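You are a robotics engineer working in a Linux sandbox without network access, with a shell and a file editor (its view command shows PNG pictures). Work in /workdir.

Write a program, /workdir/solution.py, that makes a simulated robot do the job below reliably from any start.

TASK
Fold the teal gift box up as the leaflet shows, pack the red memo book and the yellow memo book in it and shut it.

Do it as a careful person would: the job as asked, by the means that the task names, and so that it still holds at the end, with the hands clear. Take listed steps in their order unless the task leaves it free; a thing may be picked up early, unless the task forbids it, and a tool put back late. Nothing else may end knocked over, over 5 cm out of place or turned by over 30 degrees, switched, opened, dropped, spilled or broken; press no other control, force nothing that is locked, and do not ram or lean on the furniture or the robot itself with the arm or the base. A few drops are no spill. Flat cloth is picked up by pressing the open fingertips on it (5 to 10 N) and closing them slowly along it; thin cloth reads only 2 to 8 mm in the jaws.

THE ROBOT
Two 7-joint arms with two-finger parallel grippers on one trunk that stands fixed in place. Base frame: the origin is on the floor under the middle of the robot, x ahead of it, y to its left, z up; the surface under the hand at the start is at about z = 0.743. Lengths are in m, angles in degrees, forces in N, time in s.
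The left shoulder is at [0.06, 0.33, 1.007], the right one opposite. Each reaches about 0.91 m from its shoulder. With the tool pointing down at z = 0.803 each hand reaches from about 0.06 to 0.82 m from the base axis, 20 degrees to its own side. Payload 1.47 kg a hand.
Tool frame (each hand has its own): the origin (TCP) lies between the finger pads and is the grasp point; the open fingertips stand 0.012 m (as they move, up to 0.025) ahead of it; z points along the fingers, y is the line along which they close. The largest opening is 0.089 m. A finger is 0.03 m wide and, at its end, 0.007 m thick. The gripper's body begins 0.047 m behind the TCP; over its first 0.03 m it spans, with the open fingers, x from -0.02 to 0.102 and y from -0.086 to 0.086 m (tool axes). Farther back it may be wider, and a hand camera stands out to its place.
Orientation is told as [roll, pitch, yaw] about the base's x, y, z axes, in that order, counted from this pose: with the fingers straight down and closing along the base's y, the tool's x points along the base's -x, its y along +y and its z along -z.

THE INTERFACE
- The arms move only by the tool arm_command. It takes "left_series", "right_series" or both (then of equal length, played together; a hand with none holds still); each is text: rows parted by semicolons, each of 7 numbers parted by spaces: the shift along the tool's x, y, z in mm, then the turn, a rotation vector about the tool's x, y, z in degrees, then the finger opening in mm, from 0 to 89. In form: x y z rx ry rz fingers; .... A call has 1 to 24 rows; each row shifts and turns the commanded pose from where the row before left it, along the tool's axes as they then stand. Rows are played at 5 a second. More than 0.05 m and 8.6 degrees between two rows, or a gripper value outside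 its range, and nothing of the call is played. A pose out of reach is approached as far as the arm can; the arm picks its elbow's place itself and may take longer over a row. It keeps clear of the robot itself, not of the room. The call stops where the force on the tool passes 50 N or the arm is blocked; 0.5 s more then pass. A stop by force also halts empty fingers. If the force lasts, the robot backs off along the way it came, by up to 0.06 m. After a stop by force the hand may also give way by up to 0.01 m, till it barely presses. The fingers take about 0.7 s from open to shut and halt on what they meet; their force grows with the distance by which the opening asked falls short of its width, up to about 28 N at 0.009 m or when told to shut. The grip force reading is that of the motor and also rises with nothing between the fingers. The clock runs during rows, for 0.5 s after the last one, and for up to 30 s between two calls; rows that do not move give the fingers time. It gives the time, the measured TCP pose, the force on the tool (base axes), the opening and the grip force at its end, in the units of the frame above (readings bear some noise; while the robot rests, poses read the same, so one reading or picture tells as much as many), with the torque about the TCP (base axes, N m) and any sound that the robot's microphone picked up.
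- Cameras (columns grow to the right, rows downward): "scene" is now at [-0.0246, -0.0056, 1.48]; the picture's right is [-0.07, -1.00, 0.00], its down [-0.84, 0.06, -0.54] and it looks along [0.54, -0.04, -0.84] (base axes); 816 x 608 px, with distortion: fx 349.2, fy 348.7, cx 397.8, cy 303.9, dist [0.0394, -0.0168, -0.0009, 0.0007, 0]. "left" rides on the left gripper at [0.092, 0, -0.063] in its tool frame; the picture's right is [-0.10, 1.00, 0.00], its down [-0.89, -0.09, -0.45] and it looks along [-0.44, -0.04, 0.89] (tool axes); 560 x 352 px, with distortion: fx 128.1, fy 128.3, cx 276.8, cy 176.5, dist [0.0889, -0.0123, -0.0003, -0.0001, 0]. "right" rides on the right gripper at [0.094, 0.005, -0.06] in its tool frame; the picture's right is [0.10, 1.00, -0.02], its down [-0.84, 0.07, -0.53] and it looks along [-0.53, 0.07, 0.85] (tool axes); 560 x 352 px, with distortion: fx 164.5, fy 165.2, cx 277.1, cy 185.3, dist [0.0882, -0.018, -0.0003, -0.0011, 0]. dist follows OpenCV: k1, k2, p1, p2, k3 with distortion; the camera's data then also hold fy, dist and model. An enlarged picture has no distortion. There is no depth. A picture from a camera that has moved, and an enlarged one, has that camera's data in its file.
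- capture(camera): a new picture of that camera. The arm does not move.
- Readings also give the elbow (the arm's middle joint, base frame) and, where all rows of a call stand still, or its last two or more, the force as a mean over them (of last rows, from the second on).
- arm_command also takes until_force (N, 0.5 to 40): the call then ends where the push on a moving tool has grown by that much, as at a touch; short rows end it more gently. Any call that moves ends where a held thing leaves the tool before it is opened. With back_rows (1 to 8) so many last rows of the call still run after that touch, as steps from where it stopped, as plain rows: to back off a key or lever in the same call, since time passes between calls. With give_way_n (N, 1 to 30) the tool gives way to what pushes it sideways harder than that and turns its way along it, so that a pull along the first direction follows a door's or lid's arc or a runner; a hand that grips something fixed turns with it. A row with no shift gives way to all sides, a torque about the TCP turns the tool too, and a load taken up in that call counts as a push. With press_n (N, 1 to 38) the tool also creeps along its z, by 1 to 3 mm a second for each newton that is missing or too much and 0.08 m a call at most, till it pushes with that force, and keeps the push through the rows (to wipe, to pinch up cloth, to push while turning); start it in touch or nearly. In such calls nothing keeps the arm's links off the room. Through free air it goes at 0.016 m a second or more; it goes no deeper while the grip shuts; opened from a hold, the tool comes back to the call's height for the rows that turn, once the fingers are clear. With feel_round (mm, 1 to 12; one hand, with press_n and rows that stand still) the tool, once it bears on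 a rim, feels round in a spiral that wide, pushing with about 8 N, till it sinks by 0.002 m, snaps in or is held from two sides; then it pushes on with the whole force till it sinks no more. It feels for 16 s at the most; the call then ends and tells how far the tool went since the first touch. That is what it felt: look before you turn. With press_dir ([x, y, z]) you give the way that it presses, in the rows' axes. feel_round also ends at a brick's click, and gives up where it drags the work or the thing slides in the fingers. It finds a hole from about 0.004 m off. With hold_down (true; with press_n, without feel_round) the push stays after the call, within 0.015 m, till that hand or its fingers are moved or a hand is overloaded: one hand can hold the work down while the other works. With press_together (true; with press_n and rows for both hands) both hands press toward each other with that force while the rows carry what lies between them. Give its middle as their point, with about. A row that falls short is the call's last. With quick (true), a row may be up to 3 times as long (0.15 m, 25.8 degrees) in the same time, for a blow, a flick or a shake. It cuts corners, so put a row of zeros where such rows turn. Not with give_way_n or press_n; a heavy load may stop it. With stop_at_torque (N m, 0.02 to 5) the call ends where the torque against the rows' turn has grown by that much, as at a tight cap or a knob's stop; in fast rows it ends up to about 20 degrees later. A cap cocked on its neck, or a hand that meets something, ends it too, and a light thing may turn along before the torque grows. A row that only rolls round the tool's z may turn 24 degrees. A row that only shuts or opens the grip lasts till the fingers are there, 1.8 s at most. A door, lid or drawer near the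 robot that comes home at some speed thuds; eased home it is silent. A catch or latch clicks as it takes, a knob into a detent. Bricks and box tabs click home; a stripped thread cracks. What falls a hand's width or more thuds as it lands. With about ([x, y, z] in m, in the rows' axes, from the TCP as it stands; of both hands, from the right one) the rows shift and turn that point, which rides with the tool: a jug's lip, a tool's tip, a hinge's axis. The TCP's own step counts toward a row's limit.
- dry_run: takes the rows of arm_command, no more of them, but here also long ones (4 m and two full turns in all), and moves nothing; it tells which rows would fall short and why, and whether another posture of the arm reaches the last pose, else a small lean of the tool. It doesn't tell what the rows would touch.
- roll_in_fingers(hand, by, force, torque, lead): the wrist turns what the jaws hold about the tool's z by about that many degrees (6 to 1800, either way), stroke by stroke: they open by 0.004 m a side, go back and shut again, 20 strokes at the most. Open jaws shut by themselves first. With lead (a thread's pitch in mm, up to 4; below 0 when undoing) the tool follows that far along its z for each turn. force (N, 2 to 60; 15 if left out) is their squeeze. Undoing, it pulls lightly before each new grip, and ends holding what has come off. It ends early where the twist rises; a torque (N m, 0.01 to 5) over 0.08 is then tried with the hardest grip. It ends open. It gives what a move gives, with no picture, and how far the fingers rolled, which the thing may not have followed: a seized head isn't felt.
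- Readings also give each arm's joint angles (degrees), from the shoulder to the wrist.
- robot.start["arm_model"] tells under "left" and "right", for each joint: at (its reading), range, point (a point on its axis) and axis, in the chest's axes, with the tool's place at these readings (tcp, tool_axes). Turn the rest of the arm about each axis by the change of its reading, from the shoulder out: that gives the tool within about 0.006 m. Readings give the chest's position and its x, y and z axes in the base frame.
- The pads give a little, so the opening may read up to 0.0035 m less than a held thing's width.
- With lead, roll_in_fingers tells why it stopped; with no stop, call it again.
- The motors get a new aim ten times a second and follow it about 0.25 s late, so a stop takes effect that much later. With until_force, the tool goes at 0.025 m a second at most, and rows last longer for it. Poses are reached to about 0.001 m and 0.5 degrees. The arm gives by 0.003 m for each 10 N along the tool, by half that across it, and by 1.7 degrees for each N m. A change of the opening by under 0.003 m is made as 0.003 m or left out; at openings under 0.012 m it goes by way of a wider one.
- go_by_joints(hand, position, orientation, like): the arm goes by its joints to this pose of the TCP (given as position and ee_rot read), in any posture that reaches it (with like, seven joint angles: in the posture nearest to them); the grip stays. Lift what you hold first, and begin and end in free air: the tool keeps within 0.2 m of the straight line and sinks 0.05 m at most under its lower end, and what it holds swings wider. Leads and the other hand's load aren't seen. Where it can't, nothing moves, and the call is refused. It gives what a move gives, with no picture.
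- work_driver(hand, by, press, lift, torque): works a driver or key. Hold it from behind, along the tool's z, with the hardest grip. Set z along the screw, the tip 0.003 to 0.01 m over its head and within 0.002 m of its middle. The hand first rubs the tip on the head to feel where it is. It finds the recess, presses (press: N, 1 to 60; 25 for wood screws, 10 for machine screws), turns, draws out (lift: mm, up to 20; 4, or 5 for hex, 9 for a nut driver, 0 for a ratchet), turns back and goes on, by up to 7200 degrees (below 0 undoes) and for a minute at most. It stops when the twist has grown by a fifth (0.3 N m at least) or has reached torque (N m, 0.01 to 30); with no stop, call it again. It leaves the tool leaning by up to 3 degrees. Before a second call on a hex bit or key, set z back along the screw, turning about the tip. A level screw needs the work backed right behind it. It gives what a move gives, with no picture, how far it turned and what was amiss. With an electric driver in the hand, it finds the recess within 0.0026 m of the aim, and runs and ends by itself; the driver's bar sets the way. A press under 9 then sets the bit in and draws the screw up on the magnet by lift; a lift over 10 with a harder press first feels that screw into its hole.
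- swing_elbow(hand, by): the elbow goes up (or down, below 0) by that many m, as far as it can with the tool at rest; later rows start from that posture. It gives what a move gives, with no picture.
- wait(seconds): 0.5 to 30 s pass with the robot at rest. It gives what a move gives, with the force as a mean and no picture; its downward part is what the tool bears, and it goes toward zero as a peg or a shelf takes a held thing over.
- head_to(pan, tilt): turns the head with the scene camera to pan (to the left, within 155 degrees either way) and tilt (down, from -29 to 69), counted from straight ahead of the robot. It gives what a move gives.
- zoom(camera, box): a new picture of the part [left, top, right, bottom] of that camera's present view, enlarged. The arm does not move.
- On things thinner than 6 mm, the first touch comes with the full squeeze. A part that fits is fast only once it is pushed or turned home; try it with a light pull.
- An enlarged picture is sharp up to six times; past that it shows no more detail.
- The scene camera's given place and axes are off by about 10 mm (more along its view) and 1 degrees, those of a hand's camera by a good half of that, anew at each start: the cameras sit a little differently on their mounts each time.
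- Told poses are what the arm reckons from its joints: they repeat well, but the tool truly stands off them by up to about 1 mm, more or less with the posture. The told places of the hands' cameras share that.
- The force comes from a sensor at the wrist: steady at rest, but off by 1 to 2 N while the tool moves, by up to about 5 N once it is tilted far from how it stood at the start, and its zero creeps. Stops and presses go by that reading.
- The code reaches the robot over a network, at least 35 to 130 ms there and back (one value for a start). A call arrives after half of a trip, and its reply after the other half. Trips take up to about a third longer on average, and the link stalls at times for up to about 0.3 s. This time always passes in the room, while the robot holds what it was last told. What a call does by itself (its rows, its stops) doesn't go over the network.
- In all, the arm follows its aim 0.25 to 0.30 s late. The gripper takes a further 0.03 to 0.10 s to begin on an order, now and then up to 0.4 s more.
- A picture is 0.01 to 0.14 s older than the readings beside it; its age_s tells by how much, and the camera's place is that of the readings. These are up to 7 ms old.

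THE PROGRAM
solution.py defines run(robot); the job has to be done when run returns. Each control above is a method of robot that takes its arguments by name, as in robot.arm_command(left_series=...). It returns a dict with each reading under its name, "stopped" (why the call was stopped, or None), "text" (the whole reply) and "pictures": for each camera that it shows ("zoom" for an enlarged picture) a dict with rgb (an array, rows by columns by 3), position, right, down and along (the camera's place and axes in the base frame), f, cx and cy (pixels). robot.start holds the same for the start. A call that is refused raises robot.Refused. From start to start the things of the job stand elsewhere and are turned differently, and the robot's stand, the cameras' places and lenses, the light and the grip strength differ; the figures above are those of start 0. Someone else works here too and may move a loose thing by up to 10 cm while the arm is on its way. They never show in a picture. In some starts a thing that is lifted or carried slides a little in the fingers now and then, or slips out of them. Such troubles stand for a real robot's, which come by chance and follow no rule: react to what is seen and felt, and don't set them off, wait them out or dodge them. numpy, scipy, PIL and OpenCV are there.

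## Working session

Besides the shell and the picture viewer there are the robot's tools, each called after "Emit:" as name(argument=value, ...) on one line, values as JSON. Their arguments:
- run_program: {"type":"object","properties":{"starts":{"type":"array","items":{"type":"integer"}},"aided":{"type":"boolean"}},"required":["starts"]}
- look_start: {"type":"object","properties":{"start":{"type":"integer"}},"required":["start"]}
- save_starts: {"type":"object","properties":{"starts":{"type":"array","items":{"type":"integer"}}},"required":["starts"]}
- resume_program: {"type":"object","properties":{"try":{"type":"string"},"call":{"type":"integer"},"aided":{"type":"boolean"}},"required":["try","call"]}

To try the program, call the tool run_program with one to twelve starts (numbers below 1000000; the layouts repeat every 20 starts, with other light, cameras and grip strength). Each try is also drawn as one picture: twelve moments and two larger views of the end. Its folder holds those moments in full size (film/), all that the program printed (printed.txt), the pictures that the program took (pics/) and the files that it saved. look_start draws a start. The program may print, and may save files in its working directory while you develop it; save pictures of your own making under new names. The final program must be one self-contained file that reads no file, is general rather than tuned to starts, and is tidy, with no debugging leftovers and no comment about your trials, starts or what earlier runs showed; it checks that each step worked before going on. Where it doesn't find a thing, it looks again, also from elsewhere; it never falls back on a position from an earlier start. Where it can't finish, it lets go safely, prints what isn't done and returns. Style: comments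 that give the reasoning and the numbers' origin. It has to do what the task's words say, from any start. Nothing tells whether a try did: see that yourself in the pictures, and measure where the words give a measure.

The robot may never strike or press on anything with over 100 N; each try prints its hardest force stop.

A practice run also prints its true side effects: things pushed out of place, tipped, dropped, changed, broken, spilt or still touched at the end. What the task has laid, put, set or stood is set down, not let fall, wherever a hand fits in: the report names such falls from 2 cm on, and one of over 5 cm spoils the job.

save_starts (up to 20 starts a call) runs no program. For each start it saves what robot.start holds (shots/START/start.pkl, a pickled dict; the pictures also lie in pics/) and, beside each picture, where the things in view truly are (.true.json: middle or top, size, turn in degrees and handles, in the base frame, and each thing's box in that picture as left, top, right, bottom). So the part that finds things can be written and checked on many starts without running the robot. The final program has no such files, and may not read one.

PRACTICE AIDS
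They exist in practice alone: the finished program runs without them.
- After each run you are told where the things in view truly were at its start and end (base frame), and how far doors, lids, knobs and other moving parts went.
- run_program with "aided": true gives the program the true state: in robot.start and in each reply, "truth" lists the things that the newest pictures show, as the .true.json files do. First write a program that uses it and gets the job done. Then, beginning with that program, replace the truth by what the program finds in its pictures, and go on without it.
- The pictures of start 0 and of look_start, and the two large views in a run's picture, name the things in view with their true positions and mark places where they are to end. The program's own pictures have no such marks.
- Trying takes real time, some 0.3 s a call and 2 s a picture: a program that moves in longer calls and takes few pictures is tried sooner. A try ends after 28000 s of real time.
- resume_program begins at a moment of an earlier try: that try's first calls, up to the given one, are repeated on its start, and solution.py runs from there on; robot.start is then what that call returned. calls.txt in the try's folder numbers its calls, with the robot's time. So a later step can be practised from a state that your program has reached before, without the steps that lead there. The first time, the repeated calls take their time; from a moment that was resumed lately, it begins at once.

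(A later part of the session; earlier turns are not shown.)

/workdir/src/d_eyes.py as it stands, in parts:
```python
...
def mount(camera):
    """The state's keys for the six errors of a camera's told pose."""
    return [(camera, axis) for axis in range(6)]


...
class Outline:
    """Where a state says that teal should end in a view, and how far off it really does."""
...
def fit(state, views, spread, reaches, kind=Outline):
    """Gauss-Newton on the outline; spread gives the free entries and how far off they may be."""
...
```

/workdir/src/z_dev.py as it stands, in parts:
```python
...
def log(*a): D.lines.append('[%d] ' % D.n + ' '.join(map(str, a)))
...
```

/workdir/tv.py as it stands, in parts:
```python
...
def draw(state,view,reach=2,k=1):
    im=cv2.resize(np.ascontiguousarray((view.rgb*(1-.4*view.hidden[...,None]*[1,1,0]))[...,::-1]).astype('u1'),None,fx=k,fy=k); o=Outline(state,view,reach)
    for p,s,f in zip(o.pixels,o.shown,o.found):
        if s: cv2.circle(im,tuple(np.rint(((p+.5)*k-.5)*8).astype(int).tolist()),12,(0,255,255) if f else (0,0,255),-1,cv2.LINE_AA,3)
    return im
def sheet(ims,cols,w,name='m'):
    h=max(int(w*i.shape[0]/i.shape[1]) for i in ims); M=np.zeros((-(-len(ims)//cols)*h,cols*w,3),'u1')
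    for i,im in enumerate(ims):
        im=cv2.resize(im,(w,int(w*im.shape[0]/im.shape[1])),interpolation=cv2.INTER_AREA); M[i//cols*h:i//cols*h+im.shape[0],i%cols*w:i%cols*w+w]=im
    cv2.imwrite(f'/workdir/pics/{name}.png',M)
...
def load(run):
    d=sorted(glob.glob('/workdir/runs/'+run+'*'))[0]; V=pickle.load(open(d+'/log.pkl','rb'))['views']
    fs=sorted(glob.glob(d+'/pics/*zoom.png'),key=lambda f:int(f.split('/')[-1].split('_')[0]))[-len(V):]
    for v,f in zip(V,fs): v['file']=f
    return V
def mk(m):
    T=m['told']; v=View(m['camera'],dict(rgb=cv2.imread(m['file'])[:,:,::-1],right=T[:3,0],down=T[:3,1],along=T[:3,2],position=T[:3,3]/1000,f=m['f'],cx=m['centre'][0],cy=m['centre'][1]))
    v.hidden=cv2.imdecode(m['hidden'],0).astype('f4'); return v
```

```bash
cd /workdir && sed -n 340,665p src/e_job.py; cat src/z_dev.py
```

```text
        def at(radius, z, lean):
            return hand.at(box, (np.interp(z, [25, 60], [0, -15]), INNER_V + radius, z), INWARD, -lean, edge=1)

        def pushing(angle):
            cos, sin = cos_sin(angle)
            radius = np.interp(angle, [11, 20, 45, 85], [110.5, 107, 98, 85])
            return at(HALF_V - INNER_V + radius * cos + sin, radius * sin,
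                      -np.interp(angle, [11, 16, 45, 90], [15, 45, 45, 15]))

        self.pry(hand, at, FLAP_V - INNER_V, 5)
        hand.go(*map(pushing, [*sweep(11, 20, 2), *sweep(20, 100)]), step=10)
        self.rig.wait(4)
        self.go_home(hand, hand.at(box, (-15, 175, 80), INWARD, 15, edge=1))
        self.check_crease(SIDE[side] + ' outer', 50, 30)

    def roll_side(self, side):
        room = self.eyes.room(self.place, [(0, 0, 0)]) - 255
        self.place = self.place @ shift(y=-np.clip(self.place[1, 3] - 120, 0, max(room, 0)))
        self.slide(-side)
        hand, box, name = self.hands[side], self.box, SIDE[side]
        if self.angle('back') < 84:
            def behind(u, v):
                return hand.at(box, (u, v, 115), 0, LOW)
            hand.go(behind(150, 190), behind(150, 100))
            hand.go(behind(63, 100), step=8)
            self.rig.wait(3)
            hand.go(behind(100, 100), behind(100, 190), behind(30, 210))
            self.eyes.expect(back=81)

        def inner(v, z, lean):
            return hand.at(box, (0, v, z), INWARD, lean, edge=1)

        def outer(v, z, lean=0):
            return hand.at(box, (0, v, z), INWARD, lean, edge=-1)

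        def raising(angle):
            cos, sin = cos_sin(angle)
            radius = np.interp(angle, [25, 45, 90], [100, 85, 72])
            return inner(HALF_V + radius * cos + sin, radius * sin, np.interp(angle, [45, 90], [45, 15]))

        def rolling(angle):
            cos, sin = cos_sin(angle)
            up, over = 4.8 * np.array(cos_sin(np.interp(angle, [0, 30, 105], [0, 16, 90])))
            radius = 10 if angle < 48 else 8
            return inner(HALF_V - over - radius * sin + cos, 58.2 + up + radius * cos + sin,
                         np.interp(angle, [0, 48, 80], [15, 0, -14]))

        self.rig.clicks = 0
        if self.angle(name + ' outer') < 80:
            hand.go(inner(200, 110, 45), raising(25), *map(raising, sweep(45, 90, 8)))
            hand.go(*map(rolling, sweep(0, 105, 8)), step=3)
            hand.go(inner(67, 54, -14), inner(67, 48, -14), step=1)
            self.rig.wait(10)
            hand.go(inner(67, 57, -14), inner(50, 55, -8), outer(66, 57), outer(55, 52), outer(50, 45),
                    outer(50, 30), step=4)
        else:
            hand.go(hand.at(box, (-20, 200, 130), INWARD, 20), inner(65, 110, -5), outer(50, 70))
        for force in (15, 19, 23):
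            hand.go(outer(52, 18), outer(62, 9), step=4)
            hand.go(outer(70, 9, -4), outer(105, 13, -6), step=2, until_force=force)
            self.rig.wait(2)
            hand.go(outer(55, 15), outer(55, 70), inner(65, 70, -5), inner(65, 60, -5), step=12)
            hand.go(inner(65, 48, -5), step=2)
            hand.go(inner(65, 70, -5))
            if self.rig.clicks:
                break
            hand.go(outer(50, 70))
        self.go_home(hand, inner(65, 110, -5), hand.at(box, (-20, 200, 130), INWARD, 20))
        parts = [f'{name} {part}' for part in ('outer', 'ridge', 'inner', 'front ear', 'back ear')]
        self.eyes.expect(**dict.fromkeys(parts, 90), back=87)
        self.check(self.rig.clicks, 'the tabs did not click into their slots')
        if self.angle(SIDE[-side] + ' inner') > 45:
            parts += ['front', 'back']
            self.eyes.expect(front=90, back=90)
        self.eyes.creases = [crease for crease in self.eyes.creases if crease not in parts]
        self.eyes.look()

    # ---- packing

    def find_book(self, colour):
        hand = self.hands[RIGHT]
        hand.go(self.aside(hand))
        book = self.eyes.see_book(colour, self.eyes.table_view())
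        for place in ((400, 300), (550, 300), (550, 100), (400, 100)):
            if not book:
                hand.go(hand.at(shift(z=self.box[2, 3]), (*place, 260), -150, opening=89))
                book = self.eyes.see_book(colour, self.eyes.view(hand.name))
        self.check(book, f'the {colour} book was not found')
        return book

    def finger_room(self, book):
        others = [other for colour, other in self.eyes.books.items() if colour != book['colour']]
        gaps = [50]
        for other in others:
            rim = Cover.RIM * (other['length'] + SPIRAL, other['width'] + 4, 0)
            along, across, _ = np.abs(apply(inv(cover_frame(book)) @ cover_frame(other), rim)).T
            gaps += list(across[along < 30] - book['width'] / 2)
        return min(gaps)

    def over_book(self, cover, height, opening, lean=12):
        width = self.book['width']
        return self.hands[RIGHT].at(cover, (-8, 0, height - 11), -180, lean, 180, width)[0], width + opening

    def has_book(self):
        return self.taken_from is not None and abs(self.hands[RIGHT].width() - self.book['width']) < 5

    def is_inside(self, book):
        return np.all(np.abs(apply(inv(self.box), cover_frame(book)[:3, 3])[:2]) < (HALF_U, HALF_V))

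    def pick_book(self, book):
        hand = self.hands[RIGHT]
        for _ in range(4):
            least = heading_of(self.box) - 90 if self.is_inside(book) else -170
            self.book = book = {**book, 'heading': (book['heading'] - least) % 180 + least}
            lean = next((lean for lean in sweep(12, -4, 2)
                         if hand.reaches(self.over_book(cover_frame(book), 130, 0, lean)[0])), -6)
            views = []
            for height in (130, 45):
                hand.go(self.over_book(cover_frame(book), height, 16, lean))
                views.append(self.eyes.view(hand.name))
            spread = {'x': 6, 'y': 6, 'z': 5, 'heading': 5, 'length': 4, 'width': 3}
            book = fit(book, views, spread, (10, 7, 5, 3), Cover)
            if min(Cover(book, view, 4).match for view in views) > 0.55:
                break
            hand.go(hand.moved(85 * Z))
            book = self.find_book(book['colour'])
        else:
            raise Trouble(f'the {book["colour"]} book cannot be made out from close by')
        self.book, cover = book, cover_frame(book)
        book['spiral'] = spiral_end(book, views[0])
        opening = np.clip(2 * (self.finger_room(book) - 13), 7, 16)
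        hand.go(self.over_book(cover, 18, opening, lean))
        hand.go(self.over_book(cover, 0, opening, lean), step=3, until_force=4)
        self.check(hand.tip()[2] < book['z'] - 3.5, 'a finger came down on something')
        hand.grip(*[book['width'] - 8] * 4)
        self.taken_from = hand.pose()

    def set_book_back(self):
        hand = self.hands[RIGHT]
        high = max(self.taken_from[2, 3] + 90 - hand.aim[2, 3], 0)
        hand.go(hand.moved(high * Z), *[(shift(z=z) @ self.taken_from, hand.opening) for z in (90, 15)])
        hand.touch_down(18, 3)

    def carry(self, *way, **options):
        self.hands[RIGHT].go(*way, **options)
        self.check(self.has_book(), 'the book is not in the fingers')

    def lay_in(self):
        hand, book = self.hands[RIGHT], self.book
        self.carry(hand.moved((70 if self.is_inside(book) else 30) * Z), step=8)
        near = max(apply(inv(self.box), hand.aim[:3, 3])[1] + 290, 0)
        self.carry(hand.moved(-near * self.box[:3, 1]), self.over_book(self.box @ shift(-30, -290), 60, -8))
        self.eyes.look()
        top = self.box[2, 3] + self.pile + 0.29 * book['width']
        bed = shift(2.5 - book['spiral'] * SPIRAL / 2)
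        self.carry(*[self.over_book(self.box @ shift(-20, v), z, -8) for v, z in ((-160, 60), (-130, 95), (0, 95))],
                   self.over_book(self.box @ bed, 86, -8))
        view, cover = self.eyes.view(hand.name), hand.pose() @ inv(self.taken_from) @ cover_frame(book)
        book.update(zip('xyz', cover[:3, 3]), heading=heading_of(cover), pitch=-np.degrees(cover[2, 0]))
        book.update(fit(book, [view], {'x': 5, 'y': 2, 'z': 3, 'heading': 1, 'pitch': 5}, (10, 7, 5, 3), Cover))
        self.eyes.state = fit(self.eyes.state, [view], {'x': 3, 'y': 3, 'heading': 2}, (10, 6, 3, 2))
        self.check(Outline(self.eyes.state, view, 2).match > 0.4, 'the box is not under the book')
        miss = ((self.box @ bed)[:3, 3] - cover_frame(book)[:3, 3]) * (1, 1, 0)
        start = shift(*miss) @ hand.aim
        for along in (0, -3, 3, -6, 6):
            self.carry((shift(*along * self.box[:3, 0]) @ start, hand.opening))
            hand.go(hand.moved((top - 6 - book['z']) * Z), step=3, until_force=3)
            if start[2, 3] - hand.pose()[2, 3] > book['z'] - top - 12 - 0.7 * abs(book['pitch']):
                break
        else:
            raise Trouble('the book does not go down into the box')
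        self.taken_from = None
        hand.grip(*[book['width'] + 12] * 3)
        hand.go((start, hand.opening), self.over_book(self.box @ shift(-20), 115, 12))
        book.update(x=book['x'] + miss[0], y=book['y'] + miss[1], z=top, pitch=0)
        view = self.eyes.view(hand.name)
        book.update(fit(book, [view], {'x': 5, 'y': 5, 'z': 3, 'heading': 5}, (10, 7, 5, 3), Cover))
        self.check(Cover(book, view, 4).match > 0.25, 'the book does not lie where it was put')
        self.pile = top - self.box[2, 3]

    def make_room(self):
        hand, start = self.hands[RIGHT], self.place
        while (self.eyes.room(self.place, [(HALF_U, -121, 0)]) < 160
               and hand.reaches(hand.at(self.place, (0, -10, 100), -180, 12, 180)[0])):
            self.place = self.place @ shift(y=10)
        if self.place is not start:
            self.slide(LEFT)

    def pack(self, count):
        if len(self.packed) == count:
            return
        hand, self.taken_from = self.hands[RIGHT], None
        books = [self.find_book(colour) for colour in BOOKS if colour not in self.packed]
        book = max(books, key=lambda book: (self.is_inside(book), min(self.finger_room(book), 20)))
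        if not self.is_inside(book):
            self.make_room()
        self.let_go()
        self.pick_book(book)
        self.lay_in()
        self.packed.append(self.eyes.books.pop(self.book['colour'])['colour'])
        self.go_home(hand, hand.at(self.box, (-40, 230, 130), -150, 12, 180))

    # ---- the lid

    def fold_tuck(self):
        self.hold('lid', LEFT)
        hand, top = self.hands[RIGHT], self.lid_frame() @ shift(z=LID)

        def at(u, v, z):
            return hand.at(top, (u, v, z), 0, LOW)

        def pushing(angle):
            cos, sin = cos_sin(angle)
            off = HALF_FINGER * abs(cos) + 4 * abs(sin)
            return at(off * cos - 40 * sin, 30, 40 * cos + off * sin)

        hand.go(at(-40, 160, 50), at(40, 160, 50), at(40, 30, 40))
        hand.go(*map(pushing, sweep(0, 110, 7)), step=8)
        self.rig.wait(DWELL)
        self.go_home(hand, *map(pushing, sweep(110, 55, 15)), at(-40, 160, 50))
        self.check_crease('tuck', 66, 50)

    def fold_wing(self, side):
        self.hold(*(('lid', LEFT) if side == RIGHT else ('rim', RIGHT)))
        hand, box = self.hands[side], self.box

        def pushing(angle):
            cos, sin = cos_sin(angle)
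            swing = np.interp(angle, [60, 150], [0, 20])
            u = np.interp(angle, [60, 110, 150], [52, 61, 65]) - 35 * sin + 16 * np.clip(3 * cos, -1, 1)
            return hand.at(box, (u, WING_V + 35 * cos, np.interp(angle, [30, 100], [91, 100])), swing, LOW, 90 + swing)

        hand.go(*[hand.at(box, point, 0, LOW) for point in ((30, 160, 120), (100, 160, 120), (100, 110, 91))])
        last = hand.at(box, (45 + 2 * side + 4 * self.trial, 42, 100), 20, LOW, 110)
        hand.go(*map(pushing, sweep(0, 140, 8)), last, step=7)
        self.rig.wait(DWELL)
        self.go_home(hand, *map(pushing, sweep(130, 70, 20)), hand.at(box, (20, 160, 115), 0, LOW))
        self.check_crease(SIDE[side] + ' wing', 95, 88)

    def shut(self):
        hand, fork = self.hands[LEFT], 40

        def touching(finger, panel, u, lean, opening, **angles):
            """The inner edge of the front (-1) or rear (1) finger on the outside of a panel."""
            frame = inv(self.box) @ panel_frames({**self.eyes.state, **angles})[panel]
            cos, sin = cos_sin(lean)
            middle = apply(frame, (u, 0, -CARD / 2)) - finger * opening / 2 * np.array([cos, 0, sin])
            return hand.at(self.box, middle, 90, lean, 180, opening)

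        def astride(lid, tuck):
            lean = np.interp(lid, [0, 45, 68], [-15, 5, 22])
            down = min(32, fork * cos_sin(lid - lean)[0] / cos_sin(tuck)[1])
            return touching(-1, 'tuck', TUCK_U + down, lean, fork, lid=lid, tuck=tuck)

        def on_lid(lid):
            return touching(1, 'lid', RIM_U + 64, 0, 70, lid=lid)

        if self.angle('lid') < 70:
            self.hold('rim', RIGHT)
            lids = np.linspace(min(self.angle('lid'), 45), 45, 16)
            tucks = np.interp(range(16), [0, 4, 9, 15], [self.angle('tuck'), 85, 92, 118])
            above = shift(z=45) @ astride(lids[0], tucks[0])[0]
            hand.go((shift(*170 * self.box[:3, 1]) @ above, fork), (above, fork))
            hand.go(*map(astride, lids, tucks), step=8)
            hand.go(*[astride(lid, 118) for lid in sweep(45, 68, 2)])
            hand.go(on_lid(71))
            self.let_go()
            hand.go(*map(on_lid, sweep(71, 91, 2)))
            self.rig.wait(3)
            hand.go(hand.moved(40 * Z))
        self.let_go()
        hand.go(*[hand.at(self.box, (-40, 0, z), 90) for z in (110, 80)])
        hand.touch_down(30, 12)
        sunk = hand.tip()[2] - self.box[2, 3]
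        self.rig.wait(DWELL)
        self.go_home(hand, hand.moved(60 * Z))
        self.eyes.expect(tuck=88)
        self.check_crease('lid', 90, 80)
        self.check(sunk < WALL + 5, 'the lid does not go right down')

    # ---- the whole

    @staticmethod
    def check(fine, otherwise):
        if not fine:
            raise Trouble(otherwise)

    def check_crease(self, name, usual, least):
        self.eyes.expect(**{name: usual})
        self.eyes.look()
        self.check(self.angle(name) > least, f'the {name} crease stands at {self.angle(name):.0f} degrees')

    def steps(self):
        return [(self.survey,), (self.lay_out,), (self.raise_front,), (self.crease_back,), (self.crease_front,),
                *[(self.fold_ear, side, end) for side in SIDE for end in (-1, 1)],
                (self.raise_side, RIGHT), (self.raise_side, LEFT), (self.roll_side, LEFT), (self.roll_side, RIGHT),
                (self.pack, 1), (self.pack, 2),
                (self.fold_wing, RIGHT), (self.fold_tuck,), (self.fold_wing, LEFT), (self.shut,)]

    def attempt(self, step, *arguments):
        for self.trial in range(TRIALS):
            try:
                if self.trial:
                    self.back_out()
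                    if self.place is not None:
                        self.eyes.look()
                self.put_back()
                return step(*arguments)
            except Trouble:
                if self.trial == TRIALS - 1:
                    raise


def run(robot):
    job = Job(robot)
    steps = job.steps()
    try:
        while steps:
            job.attempt(*steps[0])
            del steps[0]
    except Trouble as trouble:
        with suppress(Trouble):
            job.back_out()
        left = dict.fromkeys(step.__name__.replace('_', ' ') for step, *_ in steps)
        print(f'Stopped because {trouble}. Not done: {", ".join(left)}.')


# ================================================================ practice overlay
import pickle, sys, traceback
np.set_printoptions(precision=1, suppress=True, linewidth=200)
TN = {'front': 'front wall', 'back': 'back wall', 'lid': 'lid', 'tuck': 'tuck flap'}
AB = {'front': 'F', 'back': 'B', 'lid': 'LID', 'tuck': 'TK'}
for _n in ('left', 'right'):
    for _a, _b, _c in (('front ear', 'front ear', 'FE'), ('back ear', 'back ear', 'BE'), ('outer', 'outer wall', 'O'), ('ridge', 'wall top', 'T'), ('inner', 'inner wall', 'I'), ('wing', 'lid wing', 'W')):
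        TN[f'{_n} {_a}'] = f'{_n} {_b}'; AB[f'{_n} {_a}'] = _n[0].upper() + _c
class D:
    truth = {}; fresh = set(); calls = []; views = []; lines = []; n = 0; marks = []
def log(*a): D.lines.append('[%d] ' % D.n + ' '.join(map(str, a)))
_call = Rig.call
def call(self, control, **k):
    D.n += 1; c0 = self.clicks; r = _call(self, control, **k)
    D.fresh = {t['name'] for t in r.get('truth') or []}; D.truth.update({t['name']: t for t in r.get('truth') or []})
    where = ['%s:%d' % (f.name, f.lineno) for f in traceback.extract_stack()[-8:-1] if f.name in vars(Job)][-2:]
    D.calls.append(dict(n=D.n, control=control, args=k, where=where, true=true_state(), **{a: b for a, b in r.items() if a not in ('pictures', 'truth')}))
    if r.get('stopped') and 'as much as' not in r['stopped'] and 'held thing' not in r['stopped']: log('STOP', where, r['stopped'][:90])
    if control != 'zoom':
        for l in r['text'].split('\n'):
            if l.startswith('heard') or 'out of reach' in l: log(where, l[:220])
    return r
Rig.call = call
def true_state():
    s = {k: D.truth['teal gift box ' + v]['now'] for k, v in TN.items() if 'teal gift box ' + v in D.fresh}
    if 'teal gift box' in D.fresh:
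        b = D.truth['teal gift box']; s.update(x=b['centre'][0] * 1000, y=b['centre'][1] * 1000, heading=(b['yaw'] + 270) % 360 - 180)
    return s
def show(s): return ' '.join('%s=%.0f' % (AB[k], s[k]) for k in AB if abs(s.get(k, 0)) > 1.4) + (' | %.0f %.0f %.1f' % (s['x'], s['y'], s['heading']) if 'x' in s else '')
_view = Eyes.view
def view(self, camera, *a, **k):
    v = _view(self, camera, *a, **k)
    D.views.append(dict(n=D.n, camera=camera, where=D.calls[-1]['where'], state=dict(self.state), true=true_state(), truth={k: D.truth[k] for k in D.truth if 'book' in k or k == 'teal gift box'}, hidden=cv2.imencode('.png', v.hidden.astype('u1'))[1], hands={s: (h.pose(), h.width()) for s, h in self.rig.hands.items()}, told=v.told, f=v.focal, centre=v.centre))
    return v
Eyes.view = view
_look = Eyes.look
def look(self):
    n = len(D.views); _look(self); t = true_state(); s = self.state; D.views[-1]['after'] = dict(s)
    bad = ' '.join('%s %.0f/%.0f' % (AB.get(k, k), s[k], t[k]) for k in t if abs(s[k] - t[k]) > (2.6 if k in 'xy' else 5) and (k in self.creases or k not in AB))
    if bad or len(D.views) > n + 1: log('  look', len(D.views) - n, bad)
Eyes.look = look
_check = Job.check
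def check(fine, why):
    f = sys._getframe(1); L = f.f_locals
    if 'under the book' in why or 'where it was put' in why or 'came down' in why:
        b = L['book']; t = D.truth.get(b['colour'] + ' memo book'); v = L.get('view') or L['views'][-1]
        log('  book', why[:16], 'match %.2f %.2f' % (Cover(b, v, 4).match, Outline(L['self'].eyes.state, v, 2).match), 'err', apply(cover_frame(b), (b['spiral'] * 4, 0, -8)) - np.array(t['centre']) * 1000, 'pitch %.0f/%.0f' % (b['pitch'], t['tilt']), 'w %.1f/%.0f' % (b['width'], t['size'][0] * 1000), L.get('lean', ''))
    _check(fine, why)
Job.check = staticmethod(check)
def trouble(self, *a):
    Exception.__init__(self, *a); c = D.calls[-1]; log('TROUBLE', c['where'], a[0][:110], show(true_state()))
Trouble.__init__ = trouble
def saved(job):
    e = job.eyes
    return pickle.dumps(dict(job={k: v for k, v in vars(job).items() if k not in ('rig', 'hands', 'eyes')}, eyes={k: v for k, v in vars(e).items() if k not in ('rig', 'whole')},
        whole={k: (v.told, v.focal, v.centre, v.teal.shape) for k, v in e.whole.items()}, hands={s: (h.aim, h.opening) for s, h in job.hands.items()}, reading={k: v for k, v in job.rig.reading.items() if k not in ('pictures', 'truth')}, n=D.n))
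def restored(robot, blob):
    d = pickle.loads(blob); job = Job.__new__(Job); rig = job.rig = Rig.__new__(Rig); rig.robot, rig.reading, rig.clicks = robot, d['reading'], 0
    job.hands = rig.hands = {s: Hand(rig, s) for s in SIDE}
    for s, h in job.hands.items(): h.aim, h.opening = d['hands'][s]
    e = job.eyes = Eyes.__new__(Eyes); e.rig = rig; vars(e).update(d['eyes']); vars(job).update(d['job']); D.n = d['n']
    e.whole = {k: View(k, dict(rgb=np.zeros((*sh, 3)), right=T[:3, 0], down=T[:3, 1], along=T[:3, 2], position=T[:3, 3] / 1000, f=f, cx=c[0], cy=c[1])) for k, (T, f, c, sh) in d['whole'].items()}
    return job
BLOB = None; FIRST = 0; LAST = 99; EXTRA = None
def run(robot):
    job = restored(robot, BLOB) if BLOB else Job(robot)
    try:
        for i, (f, *a) in enumerate(job.steps()):
            if isinstance(f, str): f, *a = a
            if not FIRST <= i <= LAST: continue
            D.marks.append((i, D.n, saved(job))); job.attempt(f, *a)
            log(i, f.__name__, *a, '|', show({k: v for k, v in job.eyes.state.items() if k in job.eyes.creases or k not in AB}), 't=%.0f' % job.rig.reading['clock'])
            if i == 0: log('  true', show(true_state()), 'z %.1f' % job.eyes.state['z'], D.truth.get('teal gift box', {}).get('foot_top_z'), 'place', job.place[:2, 3], heading_of(job.place).round())
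        if EXTRA: EXTRA(job)
        log('END', show(true_state()))
    except Trouble as e: job.eyes.box_view()
    except Exception: log(traceback.format_exc())
    open('log.txt', 'w').write('\n'.join(D.lines) + '\n'); pickle.dump(dict(calls=D.calls, views=D.views, marks=D.marks), open('log.pkl', 'wb'))
    print(D.lines[-1][:100])
```

```bash
cd /workdir && cat tv.py sm.py lg.py res.py ed.py; cat reach.py; ls runs | tail -12
```

```text
import pickle,json,glob,time,sys
exec(''.join(open('/workdir/src/'+f).read() for f in ('a_geom.py','b_box.py','c_arms.py','d_eyes.py')))
np.set_printoptions(precision=1,suppress=True,linewidth=200)
def blank(**k):
    s={n:0. for n in PANELS if n!='floor'}; s.update({key:0. for c in ('scene','left','right') for key in mount(c)}); s.update(k); return s
def shot(s):
    c=dict(pickle.load(open(f'/workdir/shots/{s}/start.pkl','rb'))['pictures']['scene'])
    K=np.array([[c['f'],0,c['cx']],[0,c['fy'],c['cy']],[0,0,1]]); N=K.copy(); N[1,1]=c['f']
    c['rgb']=cv2.undistort(c['rgb'],K,np.array(c['dist']),None,N)
    return View('scene',c),{t['name']:t for f in glob.glob(f'/workdir/shots/{s}/pics/*.true.json') for t in json.load(open(f))['things']}
def draw(state,view,reach=2,k=1):
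    im=cv2.resize(np.ascontiguousarray((view.rgb*(1-.4*view.hidden[...,None]*[1,1,0]))[...,::-1]).astype('u1'),None,fx=k,fy=k); o=Outline(state,view,reach)
    for p,s,f in zip(o.pixels,o.shown,o.found):
        if s: cv2.circle(im,tuple(np.rint(((p+.5)*k-.5)*8).astype(int).tolist()),12,(0,255,255) if f else (0,0,255),-1,cv2.LINE_AA,3)
    return im
def sheet(ims,cols,w,name='m'):
    h=max(int(w*i.shape[0]/i.shape[1]) for i in ims); M=np.zeros((-(-len(ims)//cols)*h,cols*w,3),'u1')
    for i,im in enumerate(ims):
        im=cv2.resize(im,(w,int(w*im.shape[0]/im.shape[1])),interpolation=cv2.INTER_AREA); M[i//cols*h:i//cols*h+im.shape[0],i%cols*w:i%cols*w+w]=im
    cv2.imwrite(f'/workdir/pics/{name}.png',M)
exec(open('/workdir/src/d_look.py').read())
AB={'front':'F','back':'B','lid':'LID','tuck':'TK'}
for n in ('left','right'):
    for a,c in (('front ear','FE'),('back ear','BE'),('outer','O'),('ridge','T'),('inner','I'),('wing','W')): AB[f'{n} {a}']=n[0].upper()+c
def load(run):
    d=sorted(glob.glob('/workdir/runs/'+run+'*'))[0]; V=pickle.load(open(d+'/log.pkl','rb'))['views']
    fs=sorted(glob.glob(d+'/pics/*zoom.png'),key=lambda f:int(f.split('/')[-1].split('_')[0]))[-len(V):]
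    for v,f in zip(V,fs): v['file']=f
    return V
def mk(m):
    T=m['told']; v=View(m['camera'],dict(rgb=cv2.imread(m['file'])[:,:,::-1],right=T[:3,0],down=T[:3,1],along=T[:3,2],position=T[:3,3]/1000,f=m['f'],cx=m['centre'][0],cy=m['centre'][1]))
    v.hidden=cv2.imdecode(m['hidden'],0).astype('f4'); return v
# sm.py RUN [all]: short logs
import sys,glob,re
for d in sorted(glob.glob('/workdir/runs/'+sys.argv[1]+'*')):
    print('==',d.split('/')[-1]); L=open(d+'/log.txt').read().strip().split('\n'); last={}; out=''
    for l in L:
        m=re.match(r'\[(\d+)\] (\d+) \w+[^|]*\| ([^|]*)\| (.*)',l)
        if m:
            now=dict(x.split('=') for x in m[3].split()); out+=' <%s>'%m[2]+''.join(' %s=%s'%(k,v) for k,v in now.items() if abs(int(v)-int(last.get(k,0)))>8); last=now
            if m[2] in('1','12','18'): out+=' @'+m[4]
        elif 'heard: click' in l and 'roll_side' in l: out+=' c'*l.count('click')
        elif ' true ' in l: out+=' '+re.sub(r'\s+',' ',l[l.index(' z '):])
        elif ' book ' in l and ' match ' in l:
            w=re.search(r'match (\S+) (\S+) err \[(.*)\] pitch (\S+)/(\S+)',l); e=[float(x) for x in w[3].split()]
            out+=' b' if float(w[1])>.55 and max(map(abs,e[:2]))<3 and abs(abs(float(w[4]))-float(w[5]))<4 else '\n'+re.sub(r'\s+',' ',l)
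        elif ' END ' in l: out+=' END'
        else: out+='\n'+re.sub(r'\s+',' ',l)[:230]
    print(out)
import sys,glob,pickle,numpy as np
# lg.py run first last [keys]
np.set_printoptions(precision=0,suppress=True,linewidth=200)
d=sorted(glob.glob('/workdir/runs/'+sys.argv[1]+'*'))[0]; L=pickle.load(open(d+'/log.pkl','rb'))
AB={'front':'F','back':'B','lid':'LID','tuck':'TK'}
for n in ('left','right'):
    for a,c in (('front ear','FE'),('back ear','BE'),('outer','O'),('ridge','T'),('inner','I'),('wing','W')): AB[f'{n} {a}']=n[0].upper()+c
keys=sys.argv[4].split(',') if len(sys.argv)>4 else list(AB.values())
f=lambda v:','.join('%.0f'%x for x in v)
for c in L['calls']:
    if int(sys.argv[2])<=c['n']<=int(sys.argv[3]) and c['control']!='zoom':
        t=c['true']; print(c['n'],c['where'][-1],' '.join('%s=%.0f'%(AB[k],t[k]) for k in AB if k in t and AB[k] in keys and abs(t[k])>1.4),'|',f([t.get(k,0) for k in ('x','y','heading')]),'L',f(c['left_wrist_force']),'R',f(c['right_wrist_force']),'w %.1f %.1f'%(c['left_gripper_width']*1e3,c['right_gripper_width']*1e3) if 'w' in keys else '',f(c['left_joint angles'])+' / '+f(c['right_joint angles']) if 'q' in keys else '',(c['stopped'] or '')[11:60])
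# res.py RUN STEP [LAST] [extra.py]: build a dev solution that resumes at that step; prints try and call
import sys,glob,pickle,subprocess
d=sorted(glob.glob('/workdir/runs/'+sys.argv[1]+'*'))[0]; i,n,b=[m for m in pickle.load(open(d+'/log.pkl','rb'))['marks'] if m[0]==int(sys.argv[2])][0]
open('/tmp/res.py','w').write('BLOB = %r\nFIRST = %d\nLAST = %s\n'%(b,i,sys.argv[3] if len(sys.argv)>3 else 99))
subprocess.run(['/workdir/build.sh','dev','/tmp/res.py']+sys.argv[4:]); print(d.split('/')[-1],n,open(d+'/calls.txt').read().split('\n')[n-1:n+1])
A='/workdir/src/c_arms.py'; J='/workdir/src/e_job.py'; K='/workdir/src/d_look.py'; EY='/workdir/src/d_eyes.py'; DEV='/workdir/src/z_dev.py'
def sub(f,a,b):
    s=open(f).read(); assert s.count(a)==1,(a,s.count(a)); open(f,'w').write(s.replace(a,b))
def between(f,a,b,new):
    s=open(f).read(); assert s.count(a)==1,(a,s.count(a)); i=s.index(a); j=s.index(b,i+1) if b else len(s); open(f,'w').write(s[:i]+new+s[j:])
# reach.py [layouts]: runs the job with perfect vision and an IK model; prints steps that come near limits
import sys; import arm; from tv import *
exec(open('/workdir/src/e_job.py').read())
LAY=pickle.load(open('layouts.pkl','rb')); S=pickle.load(open('/workdir/shots/12/start.pkl','rb')); ARM={'left':arm.L,'right':arm.R}
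import traceback
class R:
    start=S; Refused=KeyError
    def __init__(s): s.r={k:v for k,v in S.items() if k!='pictures'}; s.q={h:np.array([0,-25,-23,129,-10,74,-138.]) for h in ARM}; s.log={}
    def sync(s):
        for h in job.hands.values():
            s.r[h.name+'_position']=h.aim[:3,3]/1000; s.r[h.name+'_ee_rot']=Rotation.from_matrix((h.aim@DOWN)[:3,:3]).as_euler('xyz',degrees=True); s.r[h.name+'_gripper_width']=(h.opening+(8 if 40<h.opening<50 else 2))/1000
    def arm_command(s,**k): s.sync(); return {**s.r,'text':'','stopped':'as much as was asked' if 'until_force' in k else None}
    def wait(s,seconds): return {**s.r,'text':'heard: click'}
    def swing_elbow(s,**k): return {**s.r,'text':''}
    def go_by_joints(s,hand,position,orientation,like):
        s.r[hand+'_position']=position; s.r[hand+'_ee_rot']=orientation; return {**s.r,'text':'','stopped':None}
_s=Hand.series
def series(h,rows):
    w=[f.name for f in traceback.extract_stack() if f.name in vars(Job)]; w=w[0]+('.'+w[-1] if len(w)>1 else '')
    for T,_ in rows[2::3]+rows[-1:]:
        q,e=ARM[h.name].ik(T,r.q[h.name],10,12)
        if e<.02 and q[3]>28: r.q[h.name]=q
        bad=('far%.0f '%(e*300) if e>.01 else '')+('q4 ' if not 48<q[3]<172 else '')+('q7 ' if abs(q[6])>185 else '')+('q5 ' if abs(q[4])>180 else '')
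        if bad: r.log[(h.name[0].upper(),w)]=bad
    return _s(h,rows)
Hand.series=series; Hand.elbow_swing=lambda s:0; Job.has_book=lambda s:True; S['right_joint angles']=[0]*7
class Outline:
    def __init__(s,*a): s.match=1
Job.check=staticmethod(lambda f,w:None); fit=lambda s,*a:s; spiral_end=lambda *a:1
class Cover(Cover):
    def __init__(s,*a): s.match=1
for n in map(int,sys.argv[1:] or range(20)):
    r=R(); job=Job(r); e=job.eyes; L=LAY[n]; e.expect(L['box'],z=L['box'][2,3]); e.table_edge=L['edge']; e.books=dict(L['books']); e.look=lambda:None; e.view=lambda *a:None; e.see_book=lambda c,v:L['books'][c]
    for h in job.hands.values(): h.aim=job.aside(h)[0]
    job.place=job.work_place(); pl=[]
    for f,*a in job.steps()[1:]:
        try: f(*a)
        except Trouble as x: print('  trouble',x)
        p='%.0f,%.0f,%.0f'%(e.state['x'],e.state['y'],e.state['heading'])
        if p not in pl: pl.append(p)
    print(n,' > '.join(pl),'|',*['%s %s:%s'%(*k,v) for k,v in r.log.items()])
071_start15
071_start19
071_start4
071_start5
072_start24
072_start25
072_start29
072_start31
072_start33
072_start36
072_start38
072_start39
```

```bash
cd /workdir && cat runs/072_start31/log.txt runs/072_start29/log.txt; ls runs/072_start31/pics | head -50; python3 lg.py 072_start36 17 24 2>&1 | cut -c1-260
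```

```text
[14] TROUBLE ['attempt:1338', 'survey:826'] the cameras disagree about the box  | 306 186 -30.0
[28] TROUBLE ['attempt:1338', 'survey:826'] the cameras disagree about the box  | 306 186 -30.0
[42] TROUBLE ['attempt:1338', 'survey:826'] the cameras disagree about the box  | 306 186 -30.0
[56] TROUBLE ['attempt:1338', 'survey:826'] the cameras disagree about the box  | 306 186 -30.0
[19] 0 survey |  | 334 43 26.3 t=27
[19]   true  | 334 43 26.0 z 746.3 [0.746, 0.748] place [392.8 121.8] -1.0
[28] ['put_back:885', 'drag:900'] left hand out of reach, approached as far as the arm can: row 11 (row 11: the arm would meet the robot's body; short by 0.011 m and 0.0 degrees)
[28] TROUBLE ['put_back:885', 'drag:900'] the arm stopped: out of reach  | 307 103 26.0
[36] ['put_back:885', 'drag:900'] left hand out of reach, approached as far as the arm can: row 11 (row 11: the arm would meet the robot's body; short by 0.012 m and 0.0 degrees)
[36] TROUBLE ['put_back:885', 'drag:900'] the arm stopped: out of reach  | 307 103 26.0
[45] ['put_back:885', 'drag:910'] left hand out of reach, approached as far as the arm can: row 1 (row 1: the arm would meet the robot's body; short by 0.006 m and 0.0 degrees)
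[45] TROUBLE ['put_back:885', 'drag:910'] the arm stopped: out of reach  | 307 103 26.0
[54] ['put_back:885', 'drag:910'] left hand out of reach, approached as far as the arm can: row 1 (row 1: the arm would meet the robot's body; short by 0.004 m and 0.0 degrees)
[54] TROUBLE ['put_back:885', 'drag:910'] the arm stopped: out of reach  | 308 103 26.0
000_left.json
000_left.png
000_right.json
000_right.png
000_scene.json
000_scene.png
004_zoom.json
004_zoom.png
005_zoom.json
005_zoom.png
006_zoom.json
006_zoom.png
008_zoom.json
008_zoom.png
009_zoom.json
009_zoom.png
012_zoom.json
012_zoom.png
013_zoom.json
013_zoom.png
015_zoom.json
015_zoom.png
016_zoom.json
016_zoom.png
020_zoom.json
020_zoom.png
021_zoom.json
021_zoom.png
023_zoom.json
023_zoom.png
026_zoom.json
026_zoom.png
027_zoom.json
027_zoom.png
029_zoom.json
029_zoom.png
030_zoom.json
030_zoom.png
033_zoom.json
033_zoom.png
034_zoom.json
034_zoom.png
038_zoom.json
038_zoom.png
039_zoom.json
039_zoom.png
040_zoom.json
040_zoom.png
043_zoom.json
043_zoom.png
17 survey:829  | 362,15,3 L 0,-0,0 R 0,-0,1   row 15 (right hand): the force on the tool change
18 survey:832  | 362,15,3 L -0,0,-2 R 0,0,-0   
20 drag:900  | 362,15,3 L 0,0,0 R 0,-0,0   
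21 drag:910  | 363,16,3 L -0,0,2 R -1,-0,2   row 3 (left hand): the force on the tool passed i
22 back_out:743  | 363,16,3 L -0,0,1 R 0,-0,-0   
23 go_home:724  | 363,16,3 L 0,-0,1 R 0,0,0   
24 back_out:743  | 363,16,3 L -0,0,-0 R 0,0,0   
```

```bash
cd /workdir && cat > /tmp/t1.py <<'E'
from tv import *
V=load('072_start31')
for m in V[:10]: print(m['n'],m['camera'],m['where'],{k:round(m['state'][k],1) for k in ('x','y','z','heading')})
st=V[2]['state']; views=[mk(m) for m in V[2:9]]
spread={'x':30,'y':30,'z':20,'heading':3}
for c in ('scene','left','right'): spread.update(zip(mount(c), np.array([10,10,15,1,1,1])*(1 if c=='scene' else .6)))
s=fit(st,views,spread,(60,45,30,20,12,8,5,3,2,2))
print({k:round(s[k],1) for k in spread}); print([(round(Outline(s,v,2).match,2),Outline(s,v,2).shown.sum()) for v in views])
sheet([draw(s,v) for v in views],3,600)
E
PYTHONPATH=. python3 /tmp/t1.py; python3 - <<'E'
import pickle
L=pickle.load(open('/workdir/runs/072_start36/log.pkl','rb'))
for c in L['calls']:
    if c['n'] in (16,17,20,21): print(c['n'],c['left_position'],c['right_position'],c['left_joint angles'],c['text'][:600] if c['n']==21 else '', str(c['args'])[:300] if c['n']==21 else '')
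E
head -4 runs/072_start36/log.txt
```

```text
16 [0.3241, 0.1791, 0.7692] [0.3427, -0.1505, 0.7883] [2.0, -5.7, 29.5, 162.6, 7.0, 22.6, 28.5]  
17 [0.3241, 0.1791, 0.7692] [0.3433, -0.15, 0.7698] [2.0, -5.7, 29.5, 162.6, 7.0, 22.6, 28.5]  
20 [0.3236, 0.1785, 0.7731] [0.3411, -0.1507, 0.7733] [3.2, -6.8, 28.6, 162.6, 7.7, 23.6, 27.7]  
21 [0.3236, 0.1783, 0.769] [0.341, -0.15, 0.7698] [2.9, -5.7, 28.7, 162.7, 6.8, 22.5, 28.4] clock: 32.0
left_position: [0.3236, 0.1783, 0.769]
left_ee_rot: [-0.1, 0.0, -176.8]
left_wrist_force: [-0.2, 0.2, 2.2]
left_moment: [-0.01, 0.06, -0.01]
left_gripper_width: 0.0
left_finger_force: 21.6
left_joint angles: [2.9, -5.7, 28.7, 162.7, 6.8, 22.5, 28.4]
left_elbow: [0.0759, 0.3041, 1.303]
right_position: [0.341, -0.15, 0.7698]
right_ee_rot: [-0.1, 0.1, -176.6]
right_wrist_force: [-0.6, -0.1, 2.1]
right_moment: [0.04, 0.03, -0.01]
right_gripper_width: 0.0
right_finger_force: 22.0
right_joint angles: [7.9, -0.4, 24.8, 157.1, 0.5, 23.1, 28.9]
right_elbow: [0.1019, -0.3019, 1.3]
left joint {'left_series': '-0.0 -0.0 9.0 0.0 -0.0 -0.0 0.0; 3.2 -5.0 0.0 0.0 -0.0 -0.0 0.0; 3.2 -5.0 0.0 0.0 -0.0 -0.0 0.0; 3.1 -4.9 0.0 0.0 -0.0 -0.0 0.0; 3.2 -5.0 0.0 0.0 -0.0 -0.0 0.0; 3.2 -5.0 0.0 0.0 -0.0 -0.0 0.0; 3.2 -5.0 0.0 0.0 -0.0 -0.0 0.0; 3.2 -4.9 0.0 0.0 -0.0 -0.0 0.0; 3.2 -5.0 0.0 0.0 -0.0 -0.0
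[19] 0 survey |  | 363 16 3.2 t=27
[19]   true  | 362 15 3.0 z 743.4 [0.743, 0.745] place [418.  113.5] -2.0
[21] STOP ['put_back:885', 'drag:910'] stopped in row 3 (left hand): the force on the tool passed its limit at 50 N (the readings
[21] TROUBLE ['put_back:885', 'drag:910'] the arm stopped: stopped in row 3 (left hand): the force on the tool passed its limit at 50 N (the readings ar  | 363 16 3.0Traceback (most recent call last):
  File "/tmp/t1.py", line 1, in <module>
    from tv import *
  File "/workdir/tv.py", line 2, in <module>
    exec(''.join(open('/workdir/src/'+f).read() for f in ('a_geom.py','b_box.py','c_arms.py','d_eyes.py')))
    ~~~~^^^^^^^^^^^^^^^^^^^^^^^^^^^^^^^^^^^^^^^^^^^^^^^^^^^^^^^^^^^^^^^^^^^^^^^^^^^^^^^^^^^^^^^^^^^^^^^^^^^
  File "<string>", line 8, in <module>
ModuleNotFoundError: No module named 'cv2'
```

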